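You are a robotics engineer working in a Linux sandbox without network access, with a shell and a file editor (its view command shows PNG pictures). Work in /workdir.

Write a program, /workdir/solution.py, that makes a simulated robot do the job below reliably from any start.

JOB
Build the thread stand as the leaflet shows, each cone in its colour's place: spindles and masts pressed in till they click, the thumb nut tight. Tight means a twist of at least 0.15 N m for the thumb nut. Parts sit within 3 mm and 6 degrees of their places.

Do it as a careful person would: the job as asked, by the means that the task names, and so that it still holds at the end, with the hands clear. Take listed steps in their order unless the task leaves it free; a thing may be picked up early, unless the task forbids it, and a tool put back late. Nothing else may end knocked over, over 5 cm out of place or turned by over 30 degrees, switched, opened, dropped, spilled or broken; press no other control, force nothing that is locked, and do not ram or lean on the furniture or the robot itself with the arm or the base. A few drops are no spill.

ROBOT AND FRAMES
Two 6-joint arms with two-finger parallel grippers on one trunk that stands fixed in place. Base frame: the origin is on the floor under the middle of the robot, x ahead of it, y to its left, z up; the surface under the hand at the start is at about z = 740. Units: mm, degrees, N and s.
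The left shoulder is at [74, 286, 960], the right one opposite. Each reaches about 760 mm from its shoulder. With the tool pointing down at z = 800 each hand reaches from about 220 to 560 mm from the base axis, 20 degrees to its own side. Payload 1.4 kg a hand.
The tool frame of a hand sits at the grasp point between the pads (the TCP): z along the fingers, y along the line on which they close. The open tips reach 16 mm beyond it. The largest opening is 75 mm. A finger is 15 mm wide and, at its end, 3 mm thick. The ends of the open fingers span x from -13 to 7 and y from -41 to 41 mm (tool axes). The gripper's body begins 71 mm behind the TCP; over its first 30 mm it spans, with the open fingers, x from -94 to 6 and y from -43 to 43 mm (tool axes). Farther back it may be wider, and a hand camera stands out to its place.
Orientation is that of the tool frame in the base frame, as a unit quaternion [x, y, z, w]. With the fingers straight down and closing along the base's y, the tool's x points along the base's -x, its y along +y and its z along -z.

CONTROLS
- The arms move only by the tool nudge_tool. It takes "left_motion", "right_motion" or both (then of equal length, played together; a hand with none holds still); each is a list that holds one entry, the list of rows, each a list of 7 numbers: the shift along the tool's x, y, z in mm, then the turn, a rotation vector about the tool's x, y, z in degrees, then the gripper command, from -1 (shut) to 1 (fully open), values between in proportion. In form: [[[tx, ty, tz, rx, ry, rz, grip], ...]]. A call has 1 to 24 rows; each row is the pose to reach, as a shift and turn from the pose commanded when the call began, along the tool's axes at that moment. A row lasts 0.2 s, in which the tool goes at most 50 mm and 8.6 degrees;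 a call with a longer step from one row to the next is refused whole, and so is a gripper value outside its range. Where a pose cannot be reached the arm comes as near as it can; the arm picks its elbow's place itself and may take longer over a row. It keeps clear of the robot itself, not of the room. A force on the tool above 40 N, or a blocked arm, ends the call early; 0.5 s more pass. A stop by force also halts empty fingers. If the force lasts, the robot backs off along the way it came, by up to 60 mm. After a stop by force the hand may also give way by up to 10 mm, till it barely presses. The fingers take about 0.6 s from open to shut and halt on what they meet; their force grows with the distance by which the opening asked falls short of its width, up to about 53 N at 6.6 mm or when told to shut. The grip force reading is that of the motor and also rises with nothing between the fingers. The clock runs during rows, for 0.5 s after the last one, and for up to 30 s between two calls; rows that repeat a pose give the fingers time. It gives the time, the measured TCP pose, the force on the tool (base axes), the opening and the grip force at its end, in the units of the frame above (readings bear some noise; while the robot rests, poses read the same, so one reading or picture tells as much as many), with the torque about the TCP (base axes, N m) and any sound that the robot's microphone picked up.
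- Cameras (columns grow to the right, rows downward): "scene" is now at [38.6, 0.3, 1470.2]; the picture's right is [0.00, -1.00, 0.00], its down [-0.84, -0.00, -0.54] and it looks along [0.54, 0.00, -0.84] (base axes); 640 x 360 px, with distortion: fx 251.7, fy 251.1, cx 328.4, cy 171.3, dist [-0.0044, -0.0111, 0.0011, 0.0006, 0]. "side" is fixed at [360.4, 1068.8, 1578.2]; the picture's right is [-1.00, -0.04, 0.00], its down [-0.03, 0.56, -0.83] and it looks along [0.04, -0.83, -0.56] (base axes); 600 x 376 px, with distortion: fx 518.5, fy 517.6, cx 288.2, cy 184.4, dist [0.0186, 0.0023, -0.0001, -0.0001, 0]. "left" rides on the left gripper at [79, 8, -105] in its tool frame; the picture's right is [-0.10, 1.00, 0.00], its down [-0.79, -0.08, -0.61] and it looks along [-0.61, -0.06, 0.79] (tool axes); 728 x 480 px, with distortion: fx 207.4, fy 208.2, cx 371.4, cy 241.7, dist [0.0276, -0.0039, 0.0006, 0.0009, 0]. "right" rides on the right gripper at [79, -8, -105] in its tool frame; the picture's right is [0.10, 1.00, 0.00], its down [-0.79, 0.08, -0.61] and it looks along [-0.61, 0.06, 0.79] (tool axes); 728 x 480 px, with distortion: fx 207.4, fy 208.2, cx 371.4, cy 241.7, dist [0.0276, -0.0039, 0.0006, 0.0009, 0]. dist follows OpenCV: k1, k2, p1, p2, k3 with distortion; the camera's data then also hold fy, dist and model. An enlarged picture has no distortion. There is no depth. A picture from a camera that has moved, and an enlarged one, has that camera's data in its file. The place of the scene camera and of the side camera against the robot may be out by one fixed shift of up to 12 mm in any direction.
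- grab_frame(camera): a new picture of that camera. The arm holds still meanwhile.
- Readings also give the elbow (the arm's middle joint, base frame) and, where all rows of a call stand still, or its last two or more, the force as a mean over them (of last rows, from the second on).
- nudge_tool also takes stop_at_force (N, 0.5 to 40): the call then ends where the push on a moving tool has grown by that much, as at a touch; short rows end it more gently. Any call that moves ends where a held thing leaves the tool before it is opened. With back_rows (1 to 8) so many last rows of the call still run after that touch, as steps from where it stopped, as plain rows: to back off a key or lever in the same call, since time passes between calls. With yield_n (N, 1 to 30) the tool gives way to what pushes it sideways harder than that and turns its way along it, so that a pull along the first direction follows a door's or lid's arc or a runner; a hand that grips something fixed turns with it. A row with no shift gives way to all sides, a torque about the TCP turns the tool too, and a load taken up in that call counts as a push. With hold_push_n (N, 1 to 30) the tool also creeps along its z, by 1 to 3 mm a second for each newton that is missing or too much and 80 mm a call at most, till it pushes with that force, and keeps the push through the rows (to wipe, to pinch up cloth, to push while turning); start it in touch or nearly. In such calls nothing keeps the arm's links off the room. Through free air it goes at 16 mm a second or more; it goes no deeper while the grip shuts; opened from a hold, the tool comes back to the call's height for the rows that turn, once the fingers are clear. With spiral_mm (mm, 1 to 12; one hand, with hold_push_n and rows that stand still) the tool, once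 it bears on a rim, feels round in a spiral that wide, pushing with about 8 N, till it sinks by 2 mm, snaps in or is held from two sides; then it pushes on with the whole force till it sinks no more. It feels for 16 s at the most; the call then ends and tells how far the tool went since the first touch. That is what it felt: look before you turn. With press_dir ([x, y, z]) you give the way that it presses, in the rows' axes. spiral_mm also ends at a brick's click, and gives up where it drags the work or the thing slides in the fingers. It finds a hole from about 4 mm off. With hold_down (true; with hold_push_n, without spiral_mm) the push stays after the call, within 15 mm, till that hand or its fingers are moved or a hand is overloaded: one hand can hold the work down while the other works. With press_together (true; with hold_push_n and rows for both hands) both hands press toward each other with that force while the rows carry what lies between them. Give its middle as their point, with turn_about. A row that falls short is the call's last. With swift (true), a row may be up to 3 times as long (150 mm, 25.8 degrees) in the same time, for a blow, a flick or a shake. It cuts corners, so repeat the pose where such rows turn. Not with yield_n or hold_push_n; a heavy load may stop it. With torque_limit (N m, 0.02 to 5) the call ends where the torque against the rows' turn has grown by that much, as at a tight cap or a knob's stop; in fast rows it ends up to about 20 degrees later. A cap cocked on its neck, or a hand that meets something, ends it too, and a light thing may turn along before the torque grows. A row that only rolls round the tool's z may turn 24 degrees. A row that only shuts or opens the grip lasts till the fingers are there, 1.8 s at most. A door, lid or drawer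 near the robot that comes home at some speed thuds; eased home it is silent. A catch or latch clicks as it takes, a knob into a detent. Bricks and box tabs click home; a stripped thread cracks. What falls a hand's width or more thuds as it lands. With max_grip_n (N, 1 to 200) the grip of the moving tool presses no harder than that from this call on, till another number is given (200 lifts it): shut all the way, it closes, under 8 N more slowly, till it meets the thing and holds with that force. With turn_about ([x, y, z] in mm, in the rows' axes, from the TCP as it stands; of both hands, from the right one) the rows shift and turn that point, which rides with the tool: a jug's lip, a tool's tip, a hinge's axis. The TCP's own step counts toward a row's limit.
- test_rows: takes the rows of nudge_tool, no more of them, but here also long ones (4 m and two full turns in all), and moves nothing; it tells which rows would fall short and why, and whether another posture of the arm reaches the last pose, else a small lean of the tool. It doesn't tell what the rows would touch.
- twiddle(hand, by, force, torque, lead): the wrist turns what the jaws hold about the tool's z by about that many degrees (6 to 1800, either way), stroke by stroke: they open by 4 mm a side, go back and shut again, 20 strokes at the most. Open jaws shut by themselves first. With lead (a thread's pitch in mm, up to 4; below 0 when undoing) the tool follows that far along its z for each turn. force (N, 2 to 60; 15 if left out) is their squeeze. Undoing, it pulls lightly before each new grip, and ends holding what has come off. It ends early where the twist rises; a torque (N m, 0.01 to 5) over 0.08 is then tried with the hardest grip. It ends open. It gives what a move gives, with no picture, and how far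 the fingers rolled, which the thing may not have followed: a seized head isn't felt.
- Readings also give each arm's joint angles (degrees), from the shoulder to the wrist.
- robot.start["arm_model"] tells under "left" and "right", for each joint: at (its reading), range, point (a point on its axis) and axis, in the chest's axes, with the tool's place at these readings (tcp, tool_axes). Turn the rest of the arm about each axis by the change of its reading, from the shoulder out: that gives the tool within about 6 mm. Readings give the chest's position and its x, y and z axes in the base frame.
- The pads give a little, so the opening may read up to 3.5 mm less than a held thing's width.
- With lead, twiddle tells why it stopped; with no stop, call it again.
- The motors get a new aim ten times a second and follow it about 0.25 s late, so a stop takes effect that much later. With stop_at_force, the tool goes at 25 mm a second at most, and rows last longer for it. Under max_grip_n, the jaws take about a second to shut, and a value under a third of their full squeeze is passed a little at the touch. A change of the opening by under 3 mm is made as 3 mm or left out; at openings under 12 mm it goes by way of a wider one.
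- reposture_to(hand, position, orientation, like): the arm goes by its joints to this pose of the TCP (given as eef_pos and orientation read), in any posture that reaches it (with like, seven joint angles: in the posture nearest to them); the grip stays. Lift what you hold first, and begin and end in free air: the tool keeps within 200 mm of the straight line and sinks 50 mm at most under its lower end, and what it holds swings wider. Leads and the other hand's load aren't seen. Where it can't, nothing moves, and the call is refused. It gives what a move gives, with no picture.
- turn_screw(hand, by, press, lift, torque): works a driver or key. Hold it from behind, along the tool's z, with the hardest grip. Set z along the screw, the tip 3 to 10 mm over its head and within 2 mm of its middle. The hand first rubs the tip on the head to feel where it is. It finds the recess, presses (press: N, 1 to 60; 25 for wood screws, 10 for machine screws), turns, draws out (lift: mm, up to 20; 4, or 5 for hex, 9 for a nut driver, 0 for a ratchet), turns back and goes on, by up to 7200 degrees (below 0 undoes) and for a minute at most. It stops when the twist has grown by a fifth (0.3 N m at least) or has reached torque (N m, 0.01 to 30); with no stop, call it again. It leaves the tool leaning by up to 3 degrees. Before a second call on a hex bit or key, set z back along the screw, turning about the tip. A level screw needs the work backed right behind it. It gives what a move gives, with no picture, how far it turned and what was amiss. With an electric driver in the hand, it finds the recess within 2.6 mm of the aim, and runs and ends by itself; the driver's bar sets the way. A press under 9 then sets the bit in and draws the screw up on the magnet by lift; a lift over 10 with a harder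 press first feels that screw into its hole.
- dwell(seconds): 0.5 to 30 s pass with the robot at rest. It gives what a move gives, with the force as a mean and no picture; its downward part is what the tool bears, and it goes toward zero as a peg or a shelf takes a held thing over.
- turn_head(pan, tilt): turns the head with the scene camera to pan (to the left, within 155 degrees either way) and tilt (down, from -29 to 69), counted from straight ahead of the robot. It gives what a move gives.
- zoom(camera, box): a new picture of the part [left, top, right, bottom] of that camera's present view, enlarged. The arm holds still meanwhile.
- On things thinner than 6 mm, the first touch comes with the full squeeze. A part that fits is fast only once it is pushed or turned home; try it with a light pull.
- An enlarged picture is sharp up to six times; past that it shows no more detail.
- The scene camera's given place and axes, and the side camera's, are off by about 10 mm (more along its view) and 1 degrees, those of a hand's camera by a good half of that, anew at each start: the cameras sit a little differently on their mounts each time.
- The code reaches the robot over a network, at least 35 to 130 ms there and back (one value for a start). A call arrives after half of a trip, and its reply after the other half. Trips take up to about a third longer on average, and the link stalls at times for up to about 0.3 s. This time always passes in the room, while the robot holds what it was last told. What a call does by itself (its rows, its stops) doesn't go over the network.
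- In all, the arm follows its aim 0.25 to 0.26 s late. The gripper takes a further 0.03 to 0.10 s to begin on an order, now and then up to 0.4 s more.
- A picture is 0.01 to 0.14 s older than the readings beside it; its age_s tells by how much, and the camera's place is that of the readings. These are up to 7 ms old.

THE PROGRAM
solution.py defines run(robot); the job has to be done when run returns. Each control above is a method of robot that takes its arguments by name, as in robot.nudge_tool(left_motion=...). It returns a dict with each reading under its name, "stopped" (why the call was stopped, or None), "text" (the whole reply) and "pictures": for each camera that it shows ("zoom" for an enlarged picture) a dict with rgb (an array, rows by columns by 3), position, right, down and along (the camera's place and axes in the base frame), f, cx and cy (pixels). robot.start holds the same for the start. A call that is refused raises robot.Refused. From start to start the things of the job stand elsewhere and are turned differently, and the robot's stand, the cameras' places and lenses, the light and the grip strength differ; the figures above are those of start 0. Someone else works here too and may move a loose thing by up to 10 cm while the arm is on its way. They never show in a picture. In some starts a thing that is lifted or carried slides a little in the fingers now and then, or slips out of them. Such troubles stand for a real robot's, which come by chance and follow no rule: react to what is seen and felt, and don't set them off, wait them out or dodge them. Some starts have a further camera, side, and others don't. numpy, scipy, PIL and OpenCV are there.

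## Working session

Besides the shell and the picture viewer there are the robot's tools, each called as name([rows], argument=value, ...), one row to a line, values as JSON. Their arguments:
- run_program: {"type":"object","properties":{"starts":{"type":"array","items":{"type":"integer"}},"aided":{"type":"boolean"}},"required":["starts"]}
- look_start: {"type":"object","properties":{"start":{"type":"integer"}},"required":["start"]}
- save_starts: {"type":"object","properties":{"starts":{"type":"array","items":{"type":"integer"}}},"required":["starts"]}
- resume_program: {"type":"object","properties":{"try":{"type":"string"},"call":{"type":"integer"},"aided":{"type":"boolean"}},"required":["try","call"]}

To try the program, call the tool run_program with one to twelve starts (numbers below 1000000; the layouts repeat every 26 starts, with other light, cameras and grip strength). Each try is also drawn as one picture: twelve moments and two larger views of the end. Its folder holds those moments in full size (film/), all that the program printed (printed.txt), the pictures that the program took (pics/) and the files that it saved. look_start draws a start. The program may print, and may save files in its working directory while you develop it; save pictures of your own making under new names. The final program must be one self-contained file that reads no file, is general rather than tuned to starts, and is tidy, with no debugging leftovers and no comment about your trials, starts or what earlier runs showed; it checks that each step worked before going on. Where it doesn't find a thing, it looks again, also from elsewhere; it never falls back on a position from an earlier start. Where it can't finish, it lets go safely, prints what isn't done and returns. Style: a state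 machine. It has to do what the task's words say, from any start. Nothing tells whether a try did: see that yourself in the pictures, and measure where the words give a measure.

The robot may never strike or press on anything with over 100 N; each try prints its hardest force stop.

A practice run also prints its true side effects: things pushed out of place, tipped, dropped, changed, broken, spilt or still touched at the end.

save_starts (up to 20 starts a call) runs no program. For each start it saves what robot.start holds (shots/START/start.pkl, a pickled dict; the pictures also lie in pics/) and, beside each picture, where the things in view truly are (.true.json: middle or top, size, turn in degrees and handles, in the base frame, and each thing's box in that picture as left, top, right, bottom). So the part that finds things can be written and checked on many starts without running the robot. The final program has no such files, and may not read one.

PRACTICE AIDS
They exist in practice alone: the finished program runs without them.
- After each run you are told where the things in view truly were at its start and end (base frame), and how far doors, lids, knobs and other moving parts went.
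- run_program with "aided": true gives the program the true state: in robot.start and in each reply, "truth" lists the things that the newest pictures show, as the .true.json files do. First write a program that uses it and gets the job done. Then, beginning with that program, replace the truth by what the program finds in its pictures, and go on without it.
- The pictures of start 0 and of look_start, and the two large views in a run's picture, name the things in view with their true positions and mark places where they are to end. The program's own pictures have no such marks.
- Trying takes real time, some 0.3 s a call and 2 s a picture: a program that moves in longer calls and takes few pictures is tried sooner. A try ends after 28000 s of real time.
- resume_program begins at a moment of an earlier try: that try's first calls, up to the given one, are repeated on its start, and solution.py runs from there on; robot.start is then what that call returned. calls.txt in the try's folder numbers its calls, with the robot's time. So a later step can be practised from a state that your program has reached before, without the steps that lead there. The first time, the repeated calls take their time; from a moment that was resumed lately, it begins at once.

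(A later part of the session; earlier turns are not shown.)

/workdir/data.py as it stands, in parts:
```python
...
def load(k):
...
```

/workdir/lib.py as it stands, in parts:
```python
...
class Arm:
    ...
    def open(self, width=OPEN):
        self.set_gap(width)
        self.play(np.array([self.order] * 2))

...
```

```bash
cd /workdir && cat src/40_kinematics.py && cat src/00_head.py && cat src/10_math.py
```

```text
# ---------------------------------------------------------------- the arm's geometry

ROOT = np.array([60.0, 300.0, 960.0])
SHOULDER, UPPER_ARM, FOREARM, WRIST = 20.0, 264.0, np.array([245.0, 0, 60.0]), 74.0
WRIST_MOTOR, TOOL = 70.0, np.array([44.0, 0, 166.3])
STRAIGHT_ELBOW = np.degrees(np.arctan2(FOREARM[2], FOREARM[0]))
LOWEST = np.array([-100.0, -60, STRAIGHT_ELBOW + 8, -86, 8, -116])
HIGHEST = np.array([100.0, 110, 165, 86, 172, 116])
STIFFNESS = np.array([80.0, 80, 80, 12, 10, 10]) * np.pi / 180
FRICTION_LAG = np.array([0.12, 0.35, 0.15, 0.25, 0.15, 0.15])


def skeleton(side, q):
    """The tool's pose, and a point and the axis of each joint, for joint angles q."""
    q = np.asarray(q, float)
    R1 = about(2, -side * q[..., 0])
    R2 = R1 @ about(1, q[..., 1])
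    R3 = R2 @ about(1, q[..., 2] - 90)
    R4 = R3 @ about(1, q[..., 3] - 90)
    R5 = R4 @ about(0, side * (q[..., 4] - 90))
    R6 = R5 @ about(2, side * q[..., 5]) * (-1, 1, -1)
    root = np.broadcast_to(ROOT * (1, side, 1), R1.shape[:-1])
    shoulder = root + R1[..., 0] * SHOULDER
    elbow = shoulder + R2[..., 2] * UPPER_ARM
    knuckle = elbow + R3 @ FOREARM
    wrist = knuckle - R4[..., 2] * WRIST
    points = np.stack([root, shoulder, elbow, knuckle, wrist + R4[..., 0] * WRIST_MOTOR, wrist], -2)
    axes = np.stack([-side * R1[..., 2], *[R1[..., 1]] * 3, side * R4[..., 0], side * R5[..., 2]], -2)
    return frame(R6, wrist + R6 @ TOOL), points, axes


def forward(side, q):
    return skeleton(side, q)[0]


def inverse(side, pose):
    """Joint angles for tool poses; not a number where a pose is out of reach."""
    R = pose[..., :3, :3]
    wrist = pose[..., :3, 3] - R @ TOOL - ROOT * (1, side, 1)
    azimuth = bearing(wrist)
    R = about(2, -azimuth) @ R
    q5 = side * np.degrees(np.arcsin(np.clip(R[..., 1, 2], -1, 1)))
    lean = np.arctan2(-R[..., 0, 2], -R[..., 2, 2])
    out = norm(wrist[..., :2], axis=-1) - SHOULDER + WRIST * np.sin(lean)
    up = wrist[..., 2] + WRIST * np.cos(lean)
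    fore = norm(FOREARM)
    cosine = (out ** 2 + up ** 2 - UPPER_ARM ** 2 - fore ** 2) / (2 * UPPER_ARM * fore)
    bend = np.arccos(np.where(np.abs(cosine) <= 1, cosine, np.nan))
    q2 = np.degrees(np.arctan2(out, up) - np.arctan2(fore * np.sin(bend), UPPER_ARM + fore * np.cos(bend)))
    q3 = np.degrees(bend) + STRAIGHT_ELBOW
    q4 = np.degrees(lean) + 180 - q2 - q3
    R = about(0, -side * q5) @ about(1, -np.degrees(lean)) @ R
    q6 = side * bearing(-R[..., 0])
    return np.stack([-side * azimuth, q2, q3, q4, q5 + 90, q6], -1)


def slack(q):
    """Degrees left to the nearest joint limit; below zero where q is not feasible."""
    return np.nan_to_num(np.minimum(q - LOWEST, HIGHEST - q).min(-1), nan=-99.0)


def jacobian(side, q, point):
    """Millimetres (of the point) and degrees in world axes for each degree of each joint."""
    _, points, axes = skeleton(side, q)
    return np.vstack([np.cross(axes, point - points).T * np.pi / 180, axes.T])


class Calibration:
    """Learns from the hand camera's pictures where it truly is for given joint readings."""

    STAND, ZERO, GAIN, SAG, LOCAL, MOUNT = (slice(k, k + 6) for k in range(0, 36, 6))
    PRIOR = np.array([11, 11, 4, 0.4, 0.9, 0.9, 0.6, 1.5, 1.5, 3, 3, 3, 0.15, 0.25, 0.2, 0.2, 0.35, 0.1,
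                      0.01, 0.1, 0.1, 0.3, 0.1, 0.05, 0.06, 0.08, 0.08, 0.12, 0.12, 0.12, 4, 4, 4, 0.45, 0.45, 0.45])
    NOISE = spread(0.05, 0.01)
    MEMORY = 60.0

    def __init__(self, side, mount, q):
        self.side = side
        self.nominal = mount
        self.values = np.zeros(len(self.PRIOR))
        self.cov = np.diag(self.PRIOR ** 2)
        self.last = q

    def stand(self, values):
        root = frame(p=ROOT * (1, self.side, 1))
        return moved(root, values[self.STAND]) @ inv(root)

    def mount(self, values=None):
        return moved(self.nominal, (self.values if values is None else values)[self.MOUNT])

    def error(self, q, values):
        """True less read joint angles."""
        tool, points, axes = skeleton(self.side, q)
        lever = apply(tool, (-40, 0, -110))[..., None, :] - points
        weight = (np.cross(lever, (0, 0, -0.011)) * axes).sum(-1)
        return (values[self.ZERO] + values[self.LOCAL] + values[self.SAG] * weight
                + values[self.GAIN] * np.radians(q - np.array([0, 30, 80, 40, 90, 0])))

    def tool(self, q, values=None):
        values = self.values if values is None else values
        return self.stand(values) @ forward(self.side, q + self.error(q, values))

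    def camera(self, q, values=None):
        return self.tool(q, values) @ self.mount(values)

    def joints(self, q):
        return apply(self.stand(self.values), skeleton(self.side, q + self.error(q, self.values))[1])

    def jacobian(self, q, point):
        return jacobian(self.side, q + self.error(q, self.values), apply(inv(self.stand(self.values)), point))

    def solve(self, pose):
        """The joint readings at which the tool truly has this pose."""
        true = inverse(self.side, inv(self.stand(self.values)) @ pose)
        q = true - self.error(true - self.values[self.ZERO], self.values)
        return np.where(slack(true)[..., None] > -2, q, np.nan)

    def slope(self, q):
        nudges = self.values + np.eye(len(self.values)) * 0.05
        return change(self.camera(q), np.array([self.camera(q, v) for v in nudges])).T / 0.05

    def expect(self, q):
        """How the camera's pose depends on the values; what was learnt locally fades with the way gone since."""
        keep = np.ones(len(self.values))
        keep[self.LOCAL] = np.exp(-(norm(q - self.last) + 1) / self.MEMORY)
        self.values = self.values * keep
        self.cov = self.cov * np.outer(keep, keep) + np.diag(self.PRIOR ** 2 * (1 - keep ** 2))
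        self.last = q
        return self.slope(q)

    def doubt(self, H):
        return H @ self.cov @ H.T + self.NOISE

    def learn(self, H, step, posterior):
        prior = self.doubt(H)
        gain = self.cov @ H.T @ inv(prior)
        self.values = self.values + gain @ step
        self.cov = self.cov - gain @ (prior - posterior) @ gain.T
"""Builds the thread stand as its leaflet shows.

The head camera finds the parts by colour and proves them by their edges. The hand cameras measure each part
before it is gripped, in the fingers and in its place, and at the same time correct the arms' readings.
`Job`, at the end, is the state machine. Units: mm, degrees, N; poses are 4 x 4 matrices in the base frame.
"""

import contextlib
import copy
import functools
import itertools
import operator

import cv2
import numpy as np
from scipy.linalg import block_diag
from scipy.sparse.csgraph import dijkstra
from scipy.spatial import ConvexHull
from scipy.spatial.transform import Rotation


class Setback(Exception):
    """A step did not work out; the state machine decides what to try next."""
# ---------------------------------------------------------------- geometry

EX, EY, EZ = np.eye(3)
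inv = np.linalg.inv
norm = np.linalg.norm
by_score = operator.itemgetter(0)


def unit(v):
    v = np.asarray(v, float)
    return v / np.maximum(norm(v, axis=-1, keepdims=True), 1e-9)


def rotation(vector):
    """Rotation matrix of a rotation vector in degrees."""
    return cv2.Rodrigues(np.radians(np.asarray(vector, float)))[0]


def rotvec(R):
    return Rotation.from_matrix(R).as_rotvec(degrees=True)


def about(k, degrees):
    """Rotation matrices about the k-th axis."""
    a = np.radians(degrees)
    i, j = (k + 1) % 3, (k + 2) % 3
    R = np.zeros(np.shape(a) + (3, 3))
    R[..., k, k] = 1
    R[..., i, i] = R[..., j, j] = np.cos(a)
    R[..., j, i] = np.sin(a)
    R[..., i, j] = -np.sin(a)
    return R


def frame(R=np.eye(3), p=(0, 0, 0)):
    M = np.zeros(np.broadcast_shapes(np.shape(R)[:-2], np.shape(p)[:-1]) + (4, 4))
    M[..., :3, :3], M[..., :3, 3], M[..., 3, 3] = R, p, 1
    return M


def shift(x=0.0, y=0.0, z=0.0):
    return frame(p=(x, y, z))


def spin(degrees):
    return frame(about(2, degrees))


def apply(M, points):
    """Points carried by a pose, or by each of several poses."""
    points = np.asarray(points, float)
    if points.ndim == 1:
        return M[..., :3, :3] @ points + M[..., :3, 3]
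    return points @ np.swapaxes(M[..., :3, :3], -1, -2) + M[..., None, :3, 3]


def change(A, B):
    """Shift (mm) and turn (degrees), in world axes, that take pose A to pose B."""
    turn = rotvec(B[..., :3, :3] @ np.swapaxes(A[..., :3, :3], -1, -2))
    return np.concatenate([B[..., :3, 3] - A[..., :3, 3], turn], -1)


def moved(A, d):
    d = np.asarray(d, float)
    R = rotation(d[3:]) @ A[:3, :3] if len(d) > 3 else A[..., :3, :3]
    return frame(R, A[..., :3, 3] + d[:3])


def turned(A, vector, pivot):
    """Pose A after a turn about a point."""
    R = rotation(vector)
    return frame(R, pivot - R @ pivot) @ A


def between(A, B, count):
    """Evenly spaced poses after A, ending with B."""
    d = change(A, B)
    return np.array([moved(A, d * (k + 1) / count) for k in range(count)])


def angle(a, b):
    return np.degrees(np.arccos(np.clip((unit(a) * unit(b)).sum(-1), -1, 1)))


def bearing(v):
    return np.degrees(np.arctan2(v[..., 1], v[..., 0]))


def heading(degrees):
    return about(2, degrees)[..., 0]


def wrap(degrees, period=360.0):
    return (degrees + period / 2) % period - period / 2


def aimed(azimuth, pitch, roll=0.0):
    """Tool orientation: fingers towards the azimuth, so far under the horizontal."""
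    return about(2, azimuth) @ about(1, np.add(pitch, 90)) @ about(2, roll)


def grid(*axes):
    """Every combination of the given values, one flat array for each."""
    return [a.ravel() for a in np.meshgrid(*[np.atleast_1d(a).astype(float) for a in axes], indexing='ij')]


def spread(mm, degrees):
    """Covariance of a pose; each figure is one number or one per world axis."""
    return np.diag(np.r_[np.broadcast_to(mm, 3), np.broadcast_to(degrees, 3)].astype(float) ** 2 + 1e-8)
```

```bash
cd /workdir && ls runs | tail -5 && ls runs/037* && grep -n -i "refused\|Trying again" runs/037*/printed.txt | head -10; grep -n -B12 -A22 -m1 "was refused" runs/037*/printed.txt | cut -c1-260; cat src/50_world.py
```

```text
034_start222
034_start223
035_start215
036_start213
037_start215
calls.txt
ck
film
film.png
log.pkl
pics
printed.txt
say.txt
solution.py
1:Trying again, because nudge_tool was refused: row 1 steps farther than a row can; nothing moved.
2:Trying again, because nudge_tool was refused: row 1 steps farther than a row can; nothing moved.
3:Trying again, because nudge_tool was refused: row 1 steps farther than a row can; nothing moved.
4:Trying again, because nudge_tool was refused: row 1 steps farther than a row can; nothing moved.
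5:Trying again, because nudge_tool was refused: row 1 steps farther than a row can; nothing moved.
6:Trying again, because nudge_tool was refused: row 1 steps farther than a row can; nothing moved.
7:Trying again, because nudge_tool was refused: row 1 steps farther than a row can; nothing moved.
8:Trying again, because nudge_tool was refused: row 1 steps farther than a row can; nothing moved.
9:Trying again, because nudge_tool was refused: row 1 steps farther than a row can; nothing moved.
10:Trying again, because nudge_tool was refused: row 1 steps farther than a row can; nothing moved.
1:Trying again, because nudge_tool was refused: row 1 steps farther than a row can; nothing moved.
2-Trying again, because nudge_tool was refused: row 1 steps farther than a row can; nothing moved.
3-Trying again, because nudge_tool was refused: row 1 steps farther than a row can; nothing moved.
4-Trying again, because nudge_tool was refused: row 1 steps farther than a row can; nothing moved.
5-Trying again, because nudge_tool was refused: row 1 steps farther than a row can; nothing moved.
6-Trying again, because nudge_tool was refused: row 1 steps farther than a row can; nothing moved.
7-Trying again, because nudge_tool was refused: row 1 steps farther than a row can; nothing moved.
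8-Trying again, because nudge_tool was refused: row 1 steps farther than a row can; nothing moved.
9-Trying again, because nudge_tool was refused: row 1 steps farther than a row can; nothing moved.
10-Trying again, because nudge_tool was refused: row 1 steps farther than a row can; nothing moved.
11-Trying again, because nudge_tool was refused: row 1 steps farther than a row can; nothing moved.
12-Trying again, because nudge_tool was refused: row 1 steps farther than a row can; nothing moved.
13-Trying again, because nudge_tool was refused: row 1 steps farther than a row can; nothing moved.
14-Trying again, because nudge_tool was refused: row 1 steps farther than a row can; nothing moved.
15-Trying again, because nudge_tool was refused: row 1 steps farther than a row can; nothing moved.
16-Stopped because nudge_tool was refused: row 1 steps farther than a row can; nothing moved.
17-Not fitted: nut. The nut is not tight.
# ---------------------------------------------------------------- the scene as far as it is known

BASE_STILL = spread((0.4, 0.4, 0.01), (0.01, 0.01, 0.15))
BASE_PUSHED = spread((2.5, 2.5, 0.01), (0.01, 0.01, 1.5))
PART_PLAY = spread((1.0, 1.0, 0.7), (0.7, 0.7, 1.0))
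GUIDE_PLAY = spread((0.4, 0.4, 1.0), 2.0)
ARM_GAP = 50.0


class World:
    def __init__(self, link):
        self.link = link
        self.arms = link.arms
        self.room = [Body('table', shift(z=TABLE_TOP)), Body('trunk', np.eye(4))]
        self.head = self.mat = self.base = None
        self.fixtures = []
        self.leaflet = None
        self.parts = []
        self.clutter = []
        self.phantoms = []
        self.base_play = BASE_PUSHED
        self.dice = np.random.default_rng(0)

    def other(self, arm):
        return self.arms[arm is self.arms[0]]

    def things(self):
        return [b for b in (self.mat, self.base, self.leaflet, *self.fixtures, *self.parts, *self.clutter) if b]

    def scenery(self, eye):
        """What may hide something from this eye."""
        bodies = [b for b in self.things() if b.kind != 'clutter']
        for arm in self.arms:
            bodies += [b for b in arm.bodies if b is not eye]
            if arm.eye is not eye:
                bodies += arm.limbs()
        return bodies

    def obstacles(self, arm, but=()):
        return [b for b in (*self.room, *self.things()) if b not in but and not b.rides(arm.eye)]

    def fitted(self):
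        return [p for p in self.parts if p.seat]

    def loose(self, name=None):
        return [p for p in self.parts if p.parent is None and name in (None, p.name)]

    def missing(self, name):
        return sum(n == name for step in LEAFLET for n, _ in step) - sum(p.name == name for p in self.parts)

    def landmarks(self):
        return [b for b in (self.mat, self.base, *self.fixtures, *self.fitted()) if b]

    def fit(self, views, bodies, free):
        pairs = [(v, b) for v in views for b in bodies]
        return Fit(pairs, free, self.scenery)

    def locate(self, views, tries=1, least=0.45):
        """Finds the hand cameras that took these views, and the base, by the landmarks in them."""
        arms = [a for a in self.arms if any(v.eye is a.eye for v in views)]
        slopes = [a.model.expect(a.q) for a in arms]
        for arm in arms:
            arm.update()
        free = {a.eye: a.model.doubt(H) for a, H in zip(arms, slopes)}
        loose = {p: p.local for p in self.fitted() if not KINDS[p.kind].snaps and any(v.faces(p) for v in views)}
        free.update({self.base: self.base_play, **{p: GUIDE_PLAY for p in loose if p.kind == 'guide'}})
        fit = self.fit(views, self.landmarks(), {**free, **{p: PART_PLAY for p in loose if p not in free}})
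        before = fit.snapshot()
        fit.persist(len(free), tries, self.dice)
        dev_fit('locate', fit)  #DEV
        good = all(support > least and count > 20 for support, count in map(fit.support, views))
        if good:
            for arm, H in zip(arms, slopes):
                arm.model.learn(H, *fit.outcome(arm.eye))
            if fit.support(self.base)[1] > 60:
                self.base_play = BASE_STILL
        else:
            fit.restore(before)
        for part, local in loose.items():
            part.local = local
        for arm in arms:
            arm.update()
        return good

    def gauge(self, views, part, doubt, least=0.5):
        """Corrects a part's pose by these views; tells how well they show it, or zero if not well enough."""
        before, found = part.local, []
        for phase in (0, 11, 22, -11) if part.kind == 'holder' else (0,):
            part.local = before @ spin(phase)
            fit = self.fit(views, [part], {part: doubt}).solve()
            support, count = fit.support()
            found.append((support * (count >= 12), part.local))
        support, pose = max(found, key=by_score)
        part.local = pose if support >= least else before
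        return support if support >= least else 0.0

    def off_mat(self, points):
        """How far points lie beyond the mat's nearest edge, and the way out over that edge."""
        local = apply(inv(self.mat.pose), points)[..., :2]
        beyond = np.abs(local) - MAT_HALF
        outward = np.sign(local) * (beyond == beyond.max(-1, keepdims=True))
        return beyond.max(-1), outward @ self.mat.pose[:3, :2].T

    def grounded(self, shape, pose):
        """The pose, raised or lowered till the shape rests on the table, the mat or the base's plate."""
        points = apply(pose, np.vstack([shape.tips, shape.beads]))
        floor = np.where(self.off_mat(points)[0] < -1, MAT_TOP, TABLE_TOP)
        if self.base and shape is not self.base.shape:
            x, y, _ = apply(inv(self.base.pose), points).T
            floor[(np.abs(x - 25) < 62) & (np.abs(y) < 127)] = self.base.at[2] + PLATE_TOP
        return moved(pose, EZ * (floor - points[:, 2]).max())

    def surface(self, part):
        """Raises a resting part that was measured a little too deep in the ground."""
        pose = self.grounded(part.shape, part.pose)
        if 0 < pose[2, 3] - part.at[2] < 4.5:
            part.pose = pose

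    def room_at(self, arm, q, gap=None, but=()):
        """The arm's clearance in each of the postures q; the other arm gets a wider berth."""
        carried = arm.load and apply(inv(arm.tool.pose) @ arm.load.pose, arm.load.shape.beads)
        balls, other = arm.balls(np.atleast_2d(q), arm.gap if gap is None else gap, carried), self.other(arm)
        apart = clearance(*balls, [*other.bodies, *other.limbs()], 30 + ARM_GAP) - ARM_GAP
        return np.minimum(clearance(*balls, self.obstacles(arm, but)), apart)

    def detour(self, arm, start, goal):
        """A random posture that may lead round an obstacle: higher up, and drawn back."""
        draw = self.dice.uniform
        if draw() < 0.5:
            tool = arm.model.tool(start)
            back = unit((arm.root - tool[:3, 3]) * (1, 1, 0)) * draw(0, 120) - tool[:3, 2] * draw(0, 60)
            via = arm.model.solve(moved(tool, (back + EZ * draw(0, 250)) * draw(0.2, 1)))
            if slack(via) > 2:
                return via
        aside = draw((-15, -50, -30, -30, -25, -25), (15, 5, 45, 30, 25, 25)) * draw(0.15, 1)
        return np.clip(start + np.clip(draw(-0.5, 1.5), 0, 1) * (goal - start) + aside, LOWEST + 4, HIGHEST - 4)

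    def route(self, arm, goal, margin=14.0):
        """Waypoints that lead to the goal posture clear of everything, or None: two trees grow till they meet."""
        ends = np.array([arm.q, goal])
        spare = np.minimum(self.room_at(arm, ends) - 1.5, margin)

        def free_share(a, b):
            path = np.linspace(a, b, int(np.abs(b - a).max() / 1.2) + 2)
            near = norm(path[:, None] - ends, axis=2)
            free = self.room_at(arm, path) > np.minimum((spare + 0.5 * near).min(1), margin)
            return 1.0 if free.all() else 0.7 * free.argmin() / len(path)

        def nearest(tree, q):
            return min(tree, key=lambda branch: norm((branch[-1] - q) * (1, 1, 1, 0.6, 0.5, 0.3)))

        def shortened(path):
            rest = path[max(k for k in range(1, len(path)) if k == 1 or free_share(path[0], path[k]) == 1):]
            return rest if len(rest) == 1 else np.vstack([rest[:1], shortened(rest)])

        if free_share(*ends) == 1:
            return ends[1:]
        trees = [[ends[:1]], [ends[1:]]]
        for side in (0, 1) * 200:
            via = self.detour(arm, ends[side], ends[1 - side])
            branch = nearest(trees[side], via)
            step = (via - branch[-1]) * free_share(branch[-1], via)
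            if norm(step) > 3:
                branch = np.vstack([branch, branch[-1] + step])
                trees[side].append(branch)
                meeting = nearest(trees[1 - side], branch[-1])
                if free_share(branch[-1], meeting[-1]) == 1:
                    return shortened(np.vstack([branch, meeting[::-1]])[::1 - 2 * side])
        return None

    def travel(self, arm, goal, waypoints=None):
        if waypoints is None and slack(goal) > -3:
            waypoints = self.route(arm, goal)
        if waypoints is None:
            raise Setback(f'no free way for the {arm.name} arm')
        arm.follow(waypoints, 26.0 if arm.load else 38.0, corners=True)
        if arm.adrift:
            arm.anchor()
            arm.follow([goal])

    def approach(self, arm, tool):
        """Takes a hand to this pose, with the other arm out of the way."""
        self.park(self.other(arm))
        self.travel(arm, arm.model.solve(tool))

    def park(self, arm):
        goal = inverse(arm.side, frame(aimed(40 * arm.side, 65), (270, 500 * arm.side, 1030)))
        if np.abs(goal - arm.q).max() > 4:
            self.travel(arm, goal)

    def lookouts(self, arm, points, across=None, dips=(5, 55), distances=(150, 360), may_hide=0.0, count=4000):
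        """Postures from which the arm's camera sees the points, the best first; if asked, from across a direction."""
        centre, draw = points.mean(0), self.dice.uniform
        towards = bearing(centre - arm.root) + draw(-85, 85, count)
        dip, distance = draw(*dips, count), draw(*distances, count)
        R = aimed(towards + draw(-35, 35, count), draw(15, 85, count), draw(-45, 45, count) * draw(0, 2, count))
        eyes = centre - aimed(towards, dip)[:, :, 2] * distance[:, None]
        q = np.vstack([arm.q, arm.model.solve(frame(R, eyes - R @ arm.model.mount()[:3, 3]))])
        q = q[(slack(q) > 4) | (np.arange(len(q)) == 0)]
        cameras = arm.model.camera(q)
        local = apply(inv(cameras), points)
        framed = (np.abs(local[..., :2]) < local[..., 2:] * (1.3, 0.9)).all((1, 2))
        sight = centre - cameras[:, :3, 3]
        framed &= angle(sight, EZ) - 90 > dips[0] - 15
        cost = norm(sight, axis=1) / 150 + np.sqrt(norm(q - arm.q, axis=1)) / 12 + angle(sight, cameras[:, :3, 2]) / 60
        if across is not None:
            cost += 4 * (unit(sight) @ unit(across)) ** 2 + 2 * unit(sight)[:, 2] ** 2
        others = [b for b in self.scenery(arm.eye) if not b.rides(arm.eye)]
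        own = [b for b in self.scenery(arm.eye) if b.rides(arm.eye)]
        for k in np.flatnonzero(framed)[np.argsort(cost[framed])][:250]:
            back = arm.eye.pose @ inv(cameras[k])
            lost = hidden(cameras[k, :3, 3], points, others, -0.3) | hidden(arm.eye.at, apply(back, points), own, 4)
            if lost.mean() <= may_hide and self.room_at(arm, q[k])[0] > 24:
                yield q[k]

    def watch(self, arm, points, **wishes):
        """Takes the arm to a lookout on the points; tells whether there is one."""
        for q in itertools.islice(self.lookouts(arm, points, **wishes), 3):
            if np.array_equal(q, arm.q):
                return True
            waypoints = self.route(arm, q)
            if waypoints is not None:
                self.travel(arm, q, waypoints)
                return True
        return False
```

```bash
cd /workdir && cat src/95_dev.py && tail -40 runs/037*/calls.txt | cut -c1-250 && tail -60 runs/037*/say.txt | cut -c1-250
```

```text
import os, pickle, sys, time
np.set_printoptions(precision=2, suppress=True, linewidth=200)
RESUME = None
CAPSIZE = False
STOP = 0
DEV = dict(n=0, calls=0, pics=0, t0=time.time(), log=[], truth=None, draw=True)


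def say(*a):
    with open('say.txt', 'a') as f:
        print(f'[{DEV["calls"]}]', *a, file=f)


def dev_call(link, control, arguments, reply):
    DEV['calls'] += 1
    DEV['pics'] += len(reply.get('pictures', {}))
    if reply.get('truth'):
        DEV['truth'] = reply['truth']
    known = ('time', 'left_', 'right_', 'chest', 'head', 'right joints', 'left joints', 'picture', 'truth')
    extra = [l for l in reply['text'].split('\n') if l and not l.startswith(known)]
    if extra and control not in ('zoom', 'grab_frame'):
        say('TEXT', control, ' | '.join(extra)[:400])
    DEV['log'].append((control, arguments, {k: v for k, v in reply.items() if k not in ('pictures', 'truth')}, [a.order.copy() for a in link.arms]))


def dev_fit(tag, fit):
    if sys._getframe(2).f_code.co_name == 'prove':
        return
    DEV['n'] += 1
    traces = fit.traces(4)
    s, n = fit.support()
    say(f'fit{DEV["n"]} {tag} sup {s:.2f}/{n}', ' '.join(f'{m.kind}{fit.outcome(m)[0].round(1).tolist()}' for m in fit.movers if tag != 'locate' or m.kind in ('lens', 'base', 'guide')).replace(', ', ' '), *[f'{fit.support(v)[0]:.2f}' for v in fit.scenery and dict.fromkeys(v for v, _ in fit.pairs) if len(fit.scenery) > 1])
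    if not DEV['draw'] or sys._getframe(2).f_code.co_name in ('prove', 'shows', 'find_base'):
        return
    os.makedirs('ov', exist_ok=True)
    for k, view in enumerate(dict.fromkeys(v for v, _ in fit.pairs)):
        im = view.rgb[:, :, ::-1].copy()
        for t in traces:
            if t.view is view:
                for uv, s in zip(t.uv, t.support()):
                    u, v = np.rint(uv).astype(int)
                    im[v:v + 2, u:u + 1] = (0, 255, 0) if s > .4 else (0, 0, 255)
        if view.size[0] == 728:
            im = im[::-1, ::-1].copy()
        cv2.imwrite(f'ov/{DEV["n"]:03d}_{k}_{tag.replace(" ", "")}.jpg', im, [1, 90])


class DevPickler(pickle.Pickler):
    def persistent_id(self, o):
        if o is DEV.get('robot'): return 'robot'
        if isinstance(o, Shape):
            return next((('shape', k) for k, v in SHAPES.items() if v is o), None)
        if isinstance(o, np.ndarray) and o.dtype == np.uint8 and o.size > 10000: return 'picture'
        if isinstance(o, type) and o.__module__ == __name__: return ('class', o.__name__)


class DevUnpickler(pickle.Unpickler):
    def persistent_load(self, p):
        return DEV.get('robot') if p == 'robot' else None if p == 'picture' else SHAPES[p[1]] if p[0] == 'shape' else globals()[p[1]]


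Arm.missed = []


def dev_load(path):
    return DevUnpickler(open(path, 'rb')).load()


def dev_state(job, state):
    name = state.__name__
    if len(job.world.fitted()) >= getattr(job, 'done', 99): raise SystemExit
    say('STATE', name, 'tries', job.tries, 't', job.world.link.reading['time'])
    if name in ('choose', 'recover', 'screw', 'carry', 'insert', 'survey', 'check'):
        os.makedirs('ck', exist_ok=True)
        trouble, job.trouble = job.trouble, None
        DevPickler(open(f'ck/{DEV["calls"]}_{name}.pkl', 'wb')).dump((job, name, DEV['calls'], DEV['n'], getattr(trouble, 'part', None)))
        job.trouble = trouble


def dev_sight(world, part, arms, doubts):
    if DEV['draw']:
        os.makedirs('sights', exist_ok=True)
        DevPickler(open(f'sights/{DEV["calls"]}.pkl', 'wb')).dump((world, part, arms, doubts))


def dev_truth(part):
    T = [t for t in DEV['truth'] or [] if part.kind.split()[-1] in t['name'] and (part.kind != 'cone' or 'thread' in t['name']) and (part.kind[-4:] != 'mast' or part.kind == t['name'])]
    t = min(T, key=lambda t: norm(t['centre'] - part.middle), default=None)
    return t and f"T{t['centre']} y{t['yaw']} t{t['tilt']}"


def dev_trouble(trouble):
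    say('TROUBLE', repr(trouble))
    if not isinstance(trouble, Setback):
        import traceback
        say(traceback.format_exc())


def dev_run(robot):
    DEV['robot'] = robot
    try:
        if RESUME:
            job, name, DEV['calls'], DEV['n'], part = dev_load(RESUME)
            job.trouble = Lost(part) if part else None
            if CAPSIZE: dev_capsize(job)
            if STOP: job.done = len(job.world.fitted()) + STOP
        else:
            job, name = Job(robot), 'orient'
        job.run(getattr(job, name))
    except SystemExit:
        pass
    finally:
        dev_end()
    return True


def dev_capsize(job):
    world = job.world
    part = job.wanted()[0]
    kind = KINDS[part.kind]
    cap = next(r for r in kind.rests if r[2, 2] < -0.9)
    for _ in range(2):
        kind.snaps = True
        sites = spare_sites(world, part)
        kind.snaps = False
        goals = [Site(world, part, s.pose @ cap) for s in sites if s.pose[2, 2] > 0.9]
        goal = next(g for g in goals if g.best())
        chain = cheapest_chain([Site(world, part, part.pose), goal] + [s for s in sites if s.pose[2, 2] < 0.5])
        job.move = Move(part, chain, None)
        try:
            job.take(); job.stage()
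        except Setback as e:
            say('CAPSIZE trouble', e)
            break
        say('CAPSIZE', part.at, angle(part.axis, EZ), dev_truth(part))
    world.parts.remove(part)
    job.surveyed = False


def dev_survey(world, view):
    im = view.rgb[:, :, ::-1].copy()
    for b in world.things():
        if b.kind == 'clutter':
            cv2.polylines(im, [cv2.convexHull(np.int32(view.project(b.shape.tips)[0]))], True, (255, 0, 255), 2)
            continue
        t = Trace(view, b, world.scenery(view.eye), 3)
        for uv, s in zip(t.uv, t.support()):
            u, v = np.rint(uv).astype(int)
            im[v:v + 2, u:u + 2] = (0, 255, 0) if s > .4 else (0, 0, 255)
    cv2.imwrite(f'survey{DEV["calls"]:04d}.jpg', im, [1, 88])
    say('SURVEY', 'base', world.base.at, 'missing', [n for n in SEARCH_ORDER if world.missing(n)], 'clutter', len(world.clutter))


def dev_end():
    pickle.dump(DEV['log'], open('log.pkl', 'wb'))
    say('END pics', DEV['pics'], 'real', round(time.time() - DEV['t0']), 'cpu', round(time.process_time()))


def desc(r):
    z = r.tool[:3, 2]
    return f'{r.arm.name[0]} p{np.degrees(np.arcsin(-z[2])):.0f} az{bearing(z):.0f} d{r.drop:.0f} ${r.price:.1f}'
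584 1005.4 s nudge_tool
585 1005.5 s zoom
586 1011.2 s nudge_tool
587 1013.5 s nudge_tool
588 1015.1 s nudge_tool
589 1019.5 s nudge_tool
590 1019.7 s zoom
591 1019.8 s zoom
592 1022.3 s nudge_tool
593 1027.5 s nudge_tool
594 1029.4 s nudge_tool
595 1030.8 s nudge_tool
596 1032.5 s nudge_tool
597 1033.9 s nudge_tool
598 1035.3 s nudge_tool
599 1036.6 s nudge_tool
600 1038.4 s nudge_tool
601 1038.5 s zoom
602 1047.2 s nudge_tool
603 1048.4 s nudge_tool
604 1050.6 s nudge_tool
605 1051.5 s reposture_to
606 1052.9 s nudge_tool
607 1054.7 s dwell
608 1056.4 s dwell
609 1058.2 s dwell
610 1060.0 s dwell
611 1061.8 s dwell
612 1063.6 s dwell
613 1065.4 s dwell
614 1067.2 s dwell
615 1068.9 s dwell
616 1070.7 s dwell
617 1072.5 s dwell
618 1074.2 s dwell
619 1076.0 s dwell
620 1077.8 s dwell
621 1079.6 s dwell
622 1081.0 s nudge_tool
623 1082.2 s nudge_tool
[607] STATE recover tries 2 t 1054.7
[608] TEXT dwell stops so far: 2
[608] STATE survey tries 2 t 1056.4
[608] TROUBLE Setback('nudge_tool was refused: row 1 steps farther than a row can; nothing moved')
[608] STATE recover tries 3 t 1056.4
[609] TEXT dwell stops so far: 2
[609] STATE survey tries 3 t 1058.2
[609] TROUBLE Setback('nudge_tool was refused: row 1 steps farther than a row can; nothing moved')
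[609] STATE recover tries 4 t 1058.2
[610] TEXT dwell stops so far: 2
[610] STATE survey tries 4 t 1060.0
[610] TROUBLE Setback('nudge_tool was refused: row 1 steps farther than a row can; nothing moved')
[610] STATE recover tries 5 t 1060.0
[611] TEXT dwell stops so far: 2
[611] STATE survey tries 5 t 1061.8
[611] TROUBLE Setback('nudge_tool was refused: row 1 steps farther than a row can; nothing moved')
[611] STATE recover tries 6 t 1061.8
[612] TEXT dwell stops so far: 2
[612] STATE survey tries 6 t 1063.6
[612] TROUBLE Setback('nudge_tool was refused: row 1 steps farther than a row can; nothing moved')
[612] STATE recover tries 7 t 1063.6
[613] TEXT dwell stops so far: 2
[613] STATE survey tries 7 t 1065.4
[613] TROUBLE Setback('nudge_tool was refused: row 1 steps farther than a row can; nothing moved')
[613] STATE recover tries 8 t 1065.4
[614] TEXT dwell stops so far: 2
[614] STATE survey tries 8 t 1067.2
[614] TROUBLE Setback('nudge_tool was refused: row 1 steps farther than a row can; nothing moved')
[614] STATE recover tries 9 t 1067.2
[615] TEXT dwell stops so far: 2
[615] STATE survey tries 9 t 1068.9
[615] TROUBLE Setback('nudge_tool was refused: row 1 steps farther than a row can; nothing moved')
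[615] STATE recover tries 10 t 1068.9
[616] TEXT dwell stops so far: 2
[616] STATE survey tries 10 t 1070.7
[616] TROUBLE Setback('nudge_tool was refused: row 1 steps farther than a row can; nothing moved')
[616] STATE recover tries 11 t 1070.7
[617] TEXT dwell stops so far: 2
[617] STATE survey tries 11 t 1072.5
[617] TROUBLE Setback('nudge_tool was refused: row 1 steps farther than a row can; nothing moved')
[617] STATE recover tries 12 t 1072.5
[618] TEXT dwell stops so far: 2
[618] STATE survey tries 12 t 1074.2
[618] TROUBLE Setback('nudge_tool was refused: row 1 steps farther than a row can; nothing moved')
[618] STATE recover tries 13 t 1074.2
[619] TEXT dwell stops so far: 2
[619] STATE survey tries 13 t 1076.0
[619] TROUBLE Setback('nudge_tool was refused: row 1 steps farther than a row can; nothing moved')
[619] STATE recover tries 14 t 1076.0
[620] TEXT dwell stops so far: 2
[620] STATE survey tries 14 t 1077.8
[620] TROUBLE Setback('nudge_tool was refused: row 1 steps farther than a row can; nothing moved')
[620] STATE recover tries 15 t 1077.8
[621] TEXT dwell stops so far: 2
[621] STATE survey tries 15 t 1079.6
[621] TROUBLE Setback('nudge_tool was refused: row 1 steps farther than a row can; nothing moved')
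[621] STATE give_up tries 16 t 1079.6
[622] TEXT nudge_tool stops so far: 2
[623] TEXT nudge_tool stops so far: 2
[623] END pics 0 real 577 cpu 6
```

```bash
cd /workdir && head -24 runs/037*/say.txt | cut -c1-400; python3 - <<'E'
import pickle, numpy as np
np.set_printoptions(precision=1, suppress=True, linewidth=200)
L=pickle.load(open('runs/037_start215/log.pkl','rb'))
for c,a,r,o in L[:7]:
    print(c, {k:(np.array(v).shape if 'motion' in k else v) for k,v in a.items()})
    print('  L',r['left_joint angles'],o[0],'\n  R',r['right_joint angles'],o[1], r['stopped'])
E
```

```text
[601] MOVE nut [ 383.83 -273.51  749.09] 0 l p45 az-39 d0 $1.9 -> [422.54 368.59 761.3 ] l p45 az-65 d0 $1.6
[602] TEXT nudge_tool stops so far: 2
[603] TEXT nudge_tool left hand out of reach, approached as far as the arm can: row 1 (row 1: joint 4 at its end (1 is at the shoulder); short by 22.0 mm and 4.0 degrees) | stops so far: 2
[603] CAPSIZE trouble the left arm was stopped: out of reach
[603] STATE choose tries 0 t 1048.4
[603] STATE survey tries 0 t 1048.4
[604] TEXT nudge_tool stops so far: 2
[605] TEXT reposture_to stops so far: 2
[606] TEXT nudge_tool stops so far: 2
[606] TROUBLE Setback('nudge_tool was refused: row 1 steps farther than a row can; nothing moved')
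[606] STATE recover tries 1 t 1052.9
[607] TEXT dwell stops so far: 2
[607] STATE survey tries 1 t 1054.7
[607] TROUBLE Setback('nudge_tool was refused: row 1 steps farther than a row can; nothing moved')
[607] STATE recover tries 2 t 1054.7
[608] TEXT dwell stops so far: 2
[608] STATE survey tries 2 t 1056.4
[608] TROUBLE Setback('nudge_tool was refused: row 1 steps farther than a row can; nothing moved')
[608] STATE recover tries 3 t 1056.4
[609] TEXT dwell stops so far: 2
[609] STATE survey tries 3 t 1058.2
[609] TROUBLE Setback('nudge_tool was refused: row 1 steps farther than a row can; nothing moved')
[609] STATE recover tries 4 t 1058.2
[610] TEXT dwell stops so far: 2
nudge_tool {'right_motion': (1, 19, 7)}
  L [-65.4, -20.5, 0.0, 99.9, 85.4, 97.8, -2.8] [-44.1  -9.1 102.   62.3  88.5  -3.5] 
  R [-2.1, 26.7, 0.0, 143.7, -70.9, 70.3, 33.1] [28.6 28.2 67.7 30.9 97.6  6. ] None
nudge_tool {'left_motion': (1, 24, 7)}
  L [-67.6, -21.2, 0.0, 98.9, 87.7, 99.1, -2.9] [-44.1  -9.1 102.   62.3  88.5  -3.5] 
  R [-2.1, 26.7, 0.0, 143.7, -70.9, 70.3, 33.1] [-44.   -9.  102.2  61.8  88.4  -3.8] None
nudge_tool {'left_motion': (1, 8, 7)}
  L [-44.0, -8.6, 0.0, 101.8, 61.6, 88.6, -4.1] [-67.5 -21.   98.8  87.7  99.2  -2.9] 
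  R [-2.1, 26.7, 0.0, 143.7, -70.9, 70.3, 33.1] [-44.   -9.  102.2  61.8  88.4  -3.8] None
reposture_to {'hand': 'left', 'position': [270.1977833102956, 501.33323566338487, 1031.3654485124296], 'orientation': [-0.33012584754880414, 0.9182198282442774, 0.07786007738643487, 0.20451669894806135], 'like': [-43.96406783108991, -8.639737615054077, 0.0, 101.7880198288411, 61.608102858282145, 88.57121319769016, -4.094233532357658]}
  L [-44.0, -8.6, 0.0, 101.8, 61.6, 88.6, -4.2] [-44.   -8.6 101.8  61.6  88.6  -4.1] 
  R [-2.1, 26.7, 0.0, 143.7, -70.9, 70.3, 33.1] [-44.   -9.  102.2  61.8  88.4  -3.8] None
nudge_tool {'left_motion': (1, 4, 7)}
  L [-44.0, -8.4, 0.0, 102.1, 61.4, 88.3, -4.0] [-44.   -8.6 101.8  61.6  88.6  -4.1] 
  R [-2.1, 26.7, 0.0, 143.7, -70.9, 70.3, 33.1] [-44.   -9.  102.2  61.8  88.4  -3.8] None
dwell {'seconds': 1.0}
  L [-44.0, -8.4, 0.0, 102.1, 61.4, 88.3, -4.0] [-43.9  -8.4 102.2  61.5  88.2  -3.5] 
  R [-2.1, 26.7, 0.0, 143.7, -70.9, 70.3, 33.1] [-44.   -9.  102.2  61.8  88.4  -3.8] None
dwell {'seconds': 1.0}
  L [-44.0, -8.4, 0.0, 102.1, 61.4, 88.3, -4.0] [-43.9  -8.4 102.2  61.5  88.2  -3.5] 
  R [-2.1, 26.7, 0.0, 143.7, -70.9, 70.3, 33.1] [-44.   -9.  102.2  61.8  88.4  -3.8] None
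```

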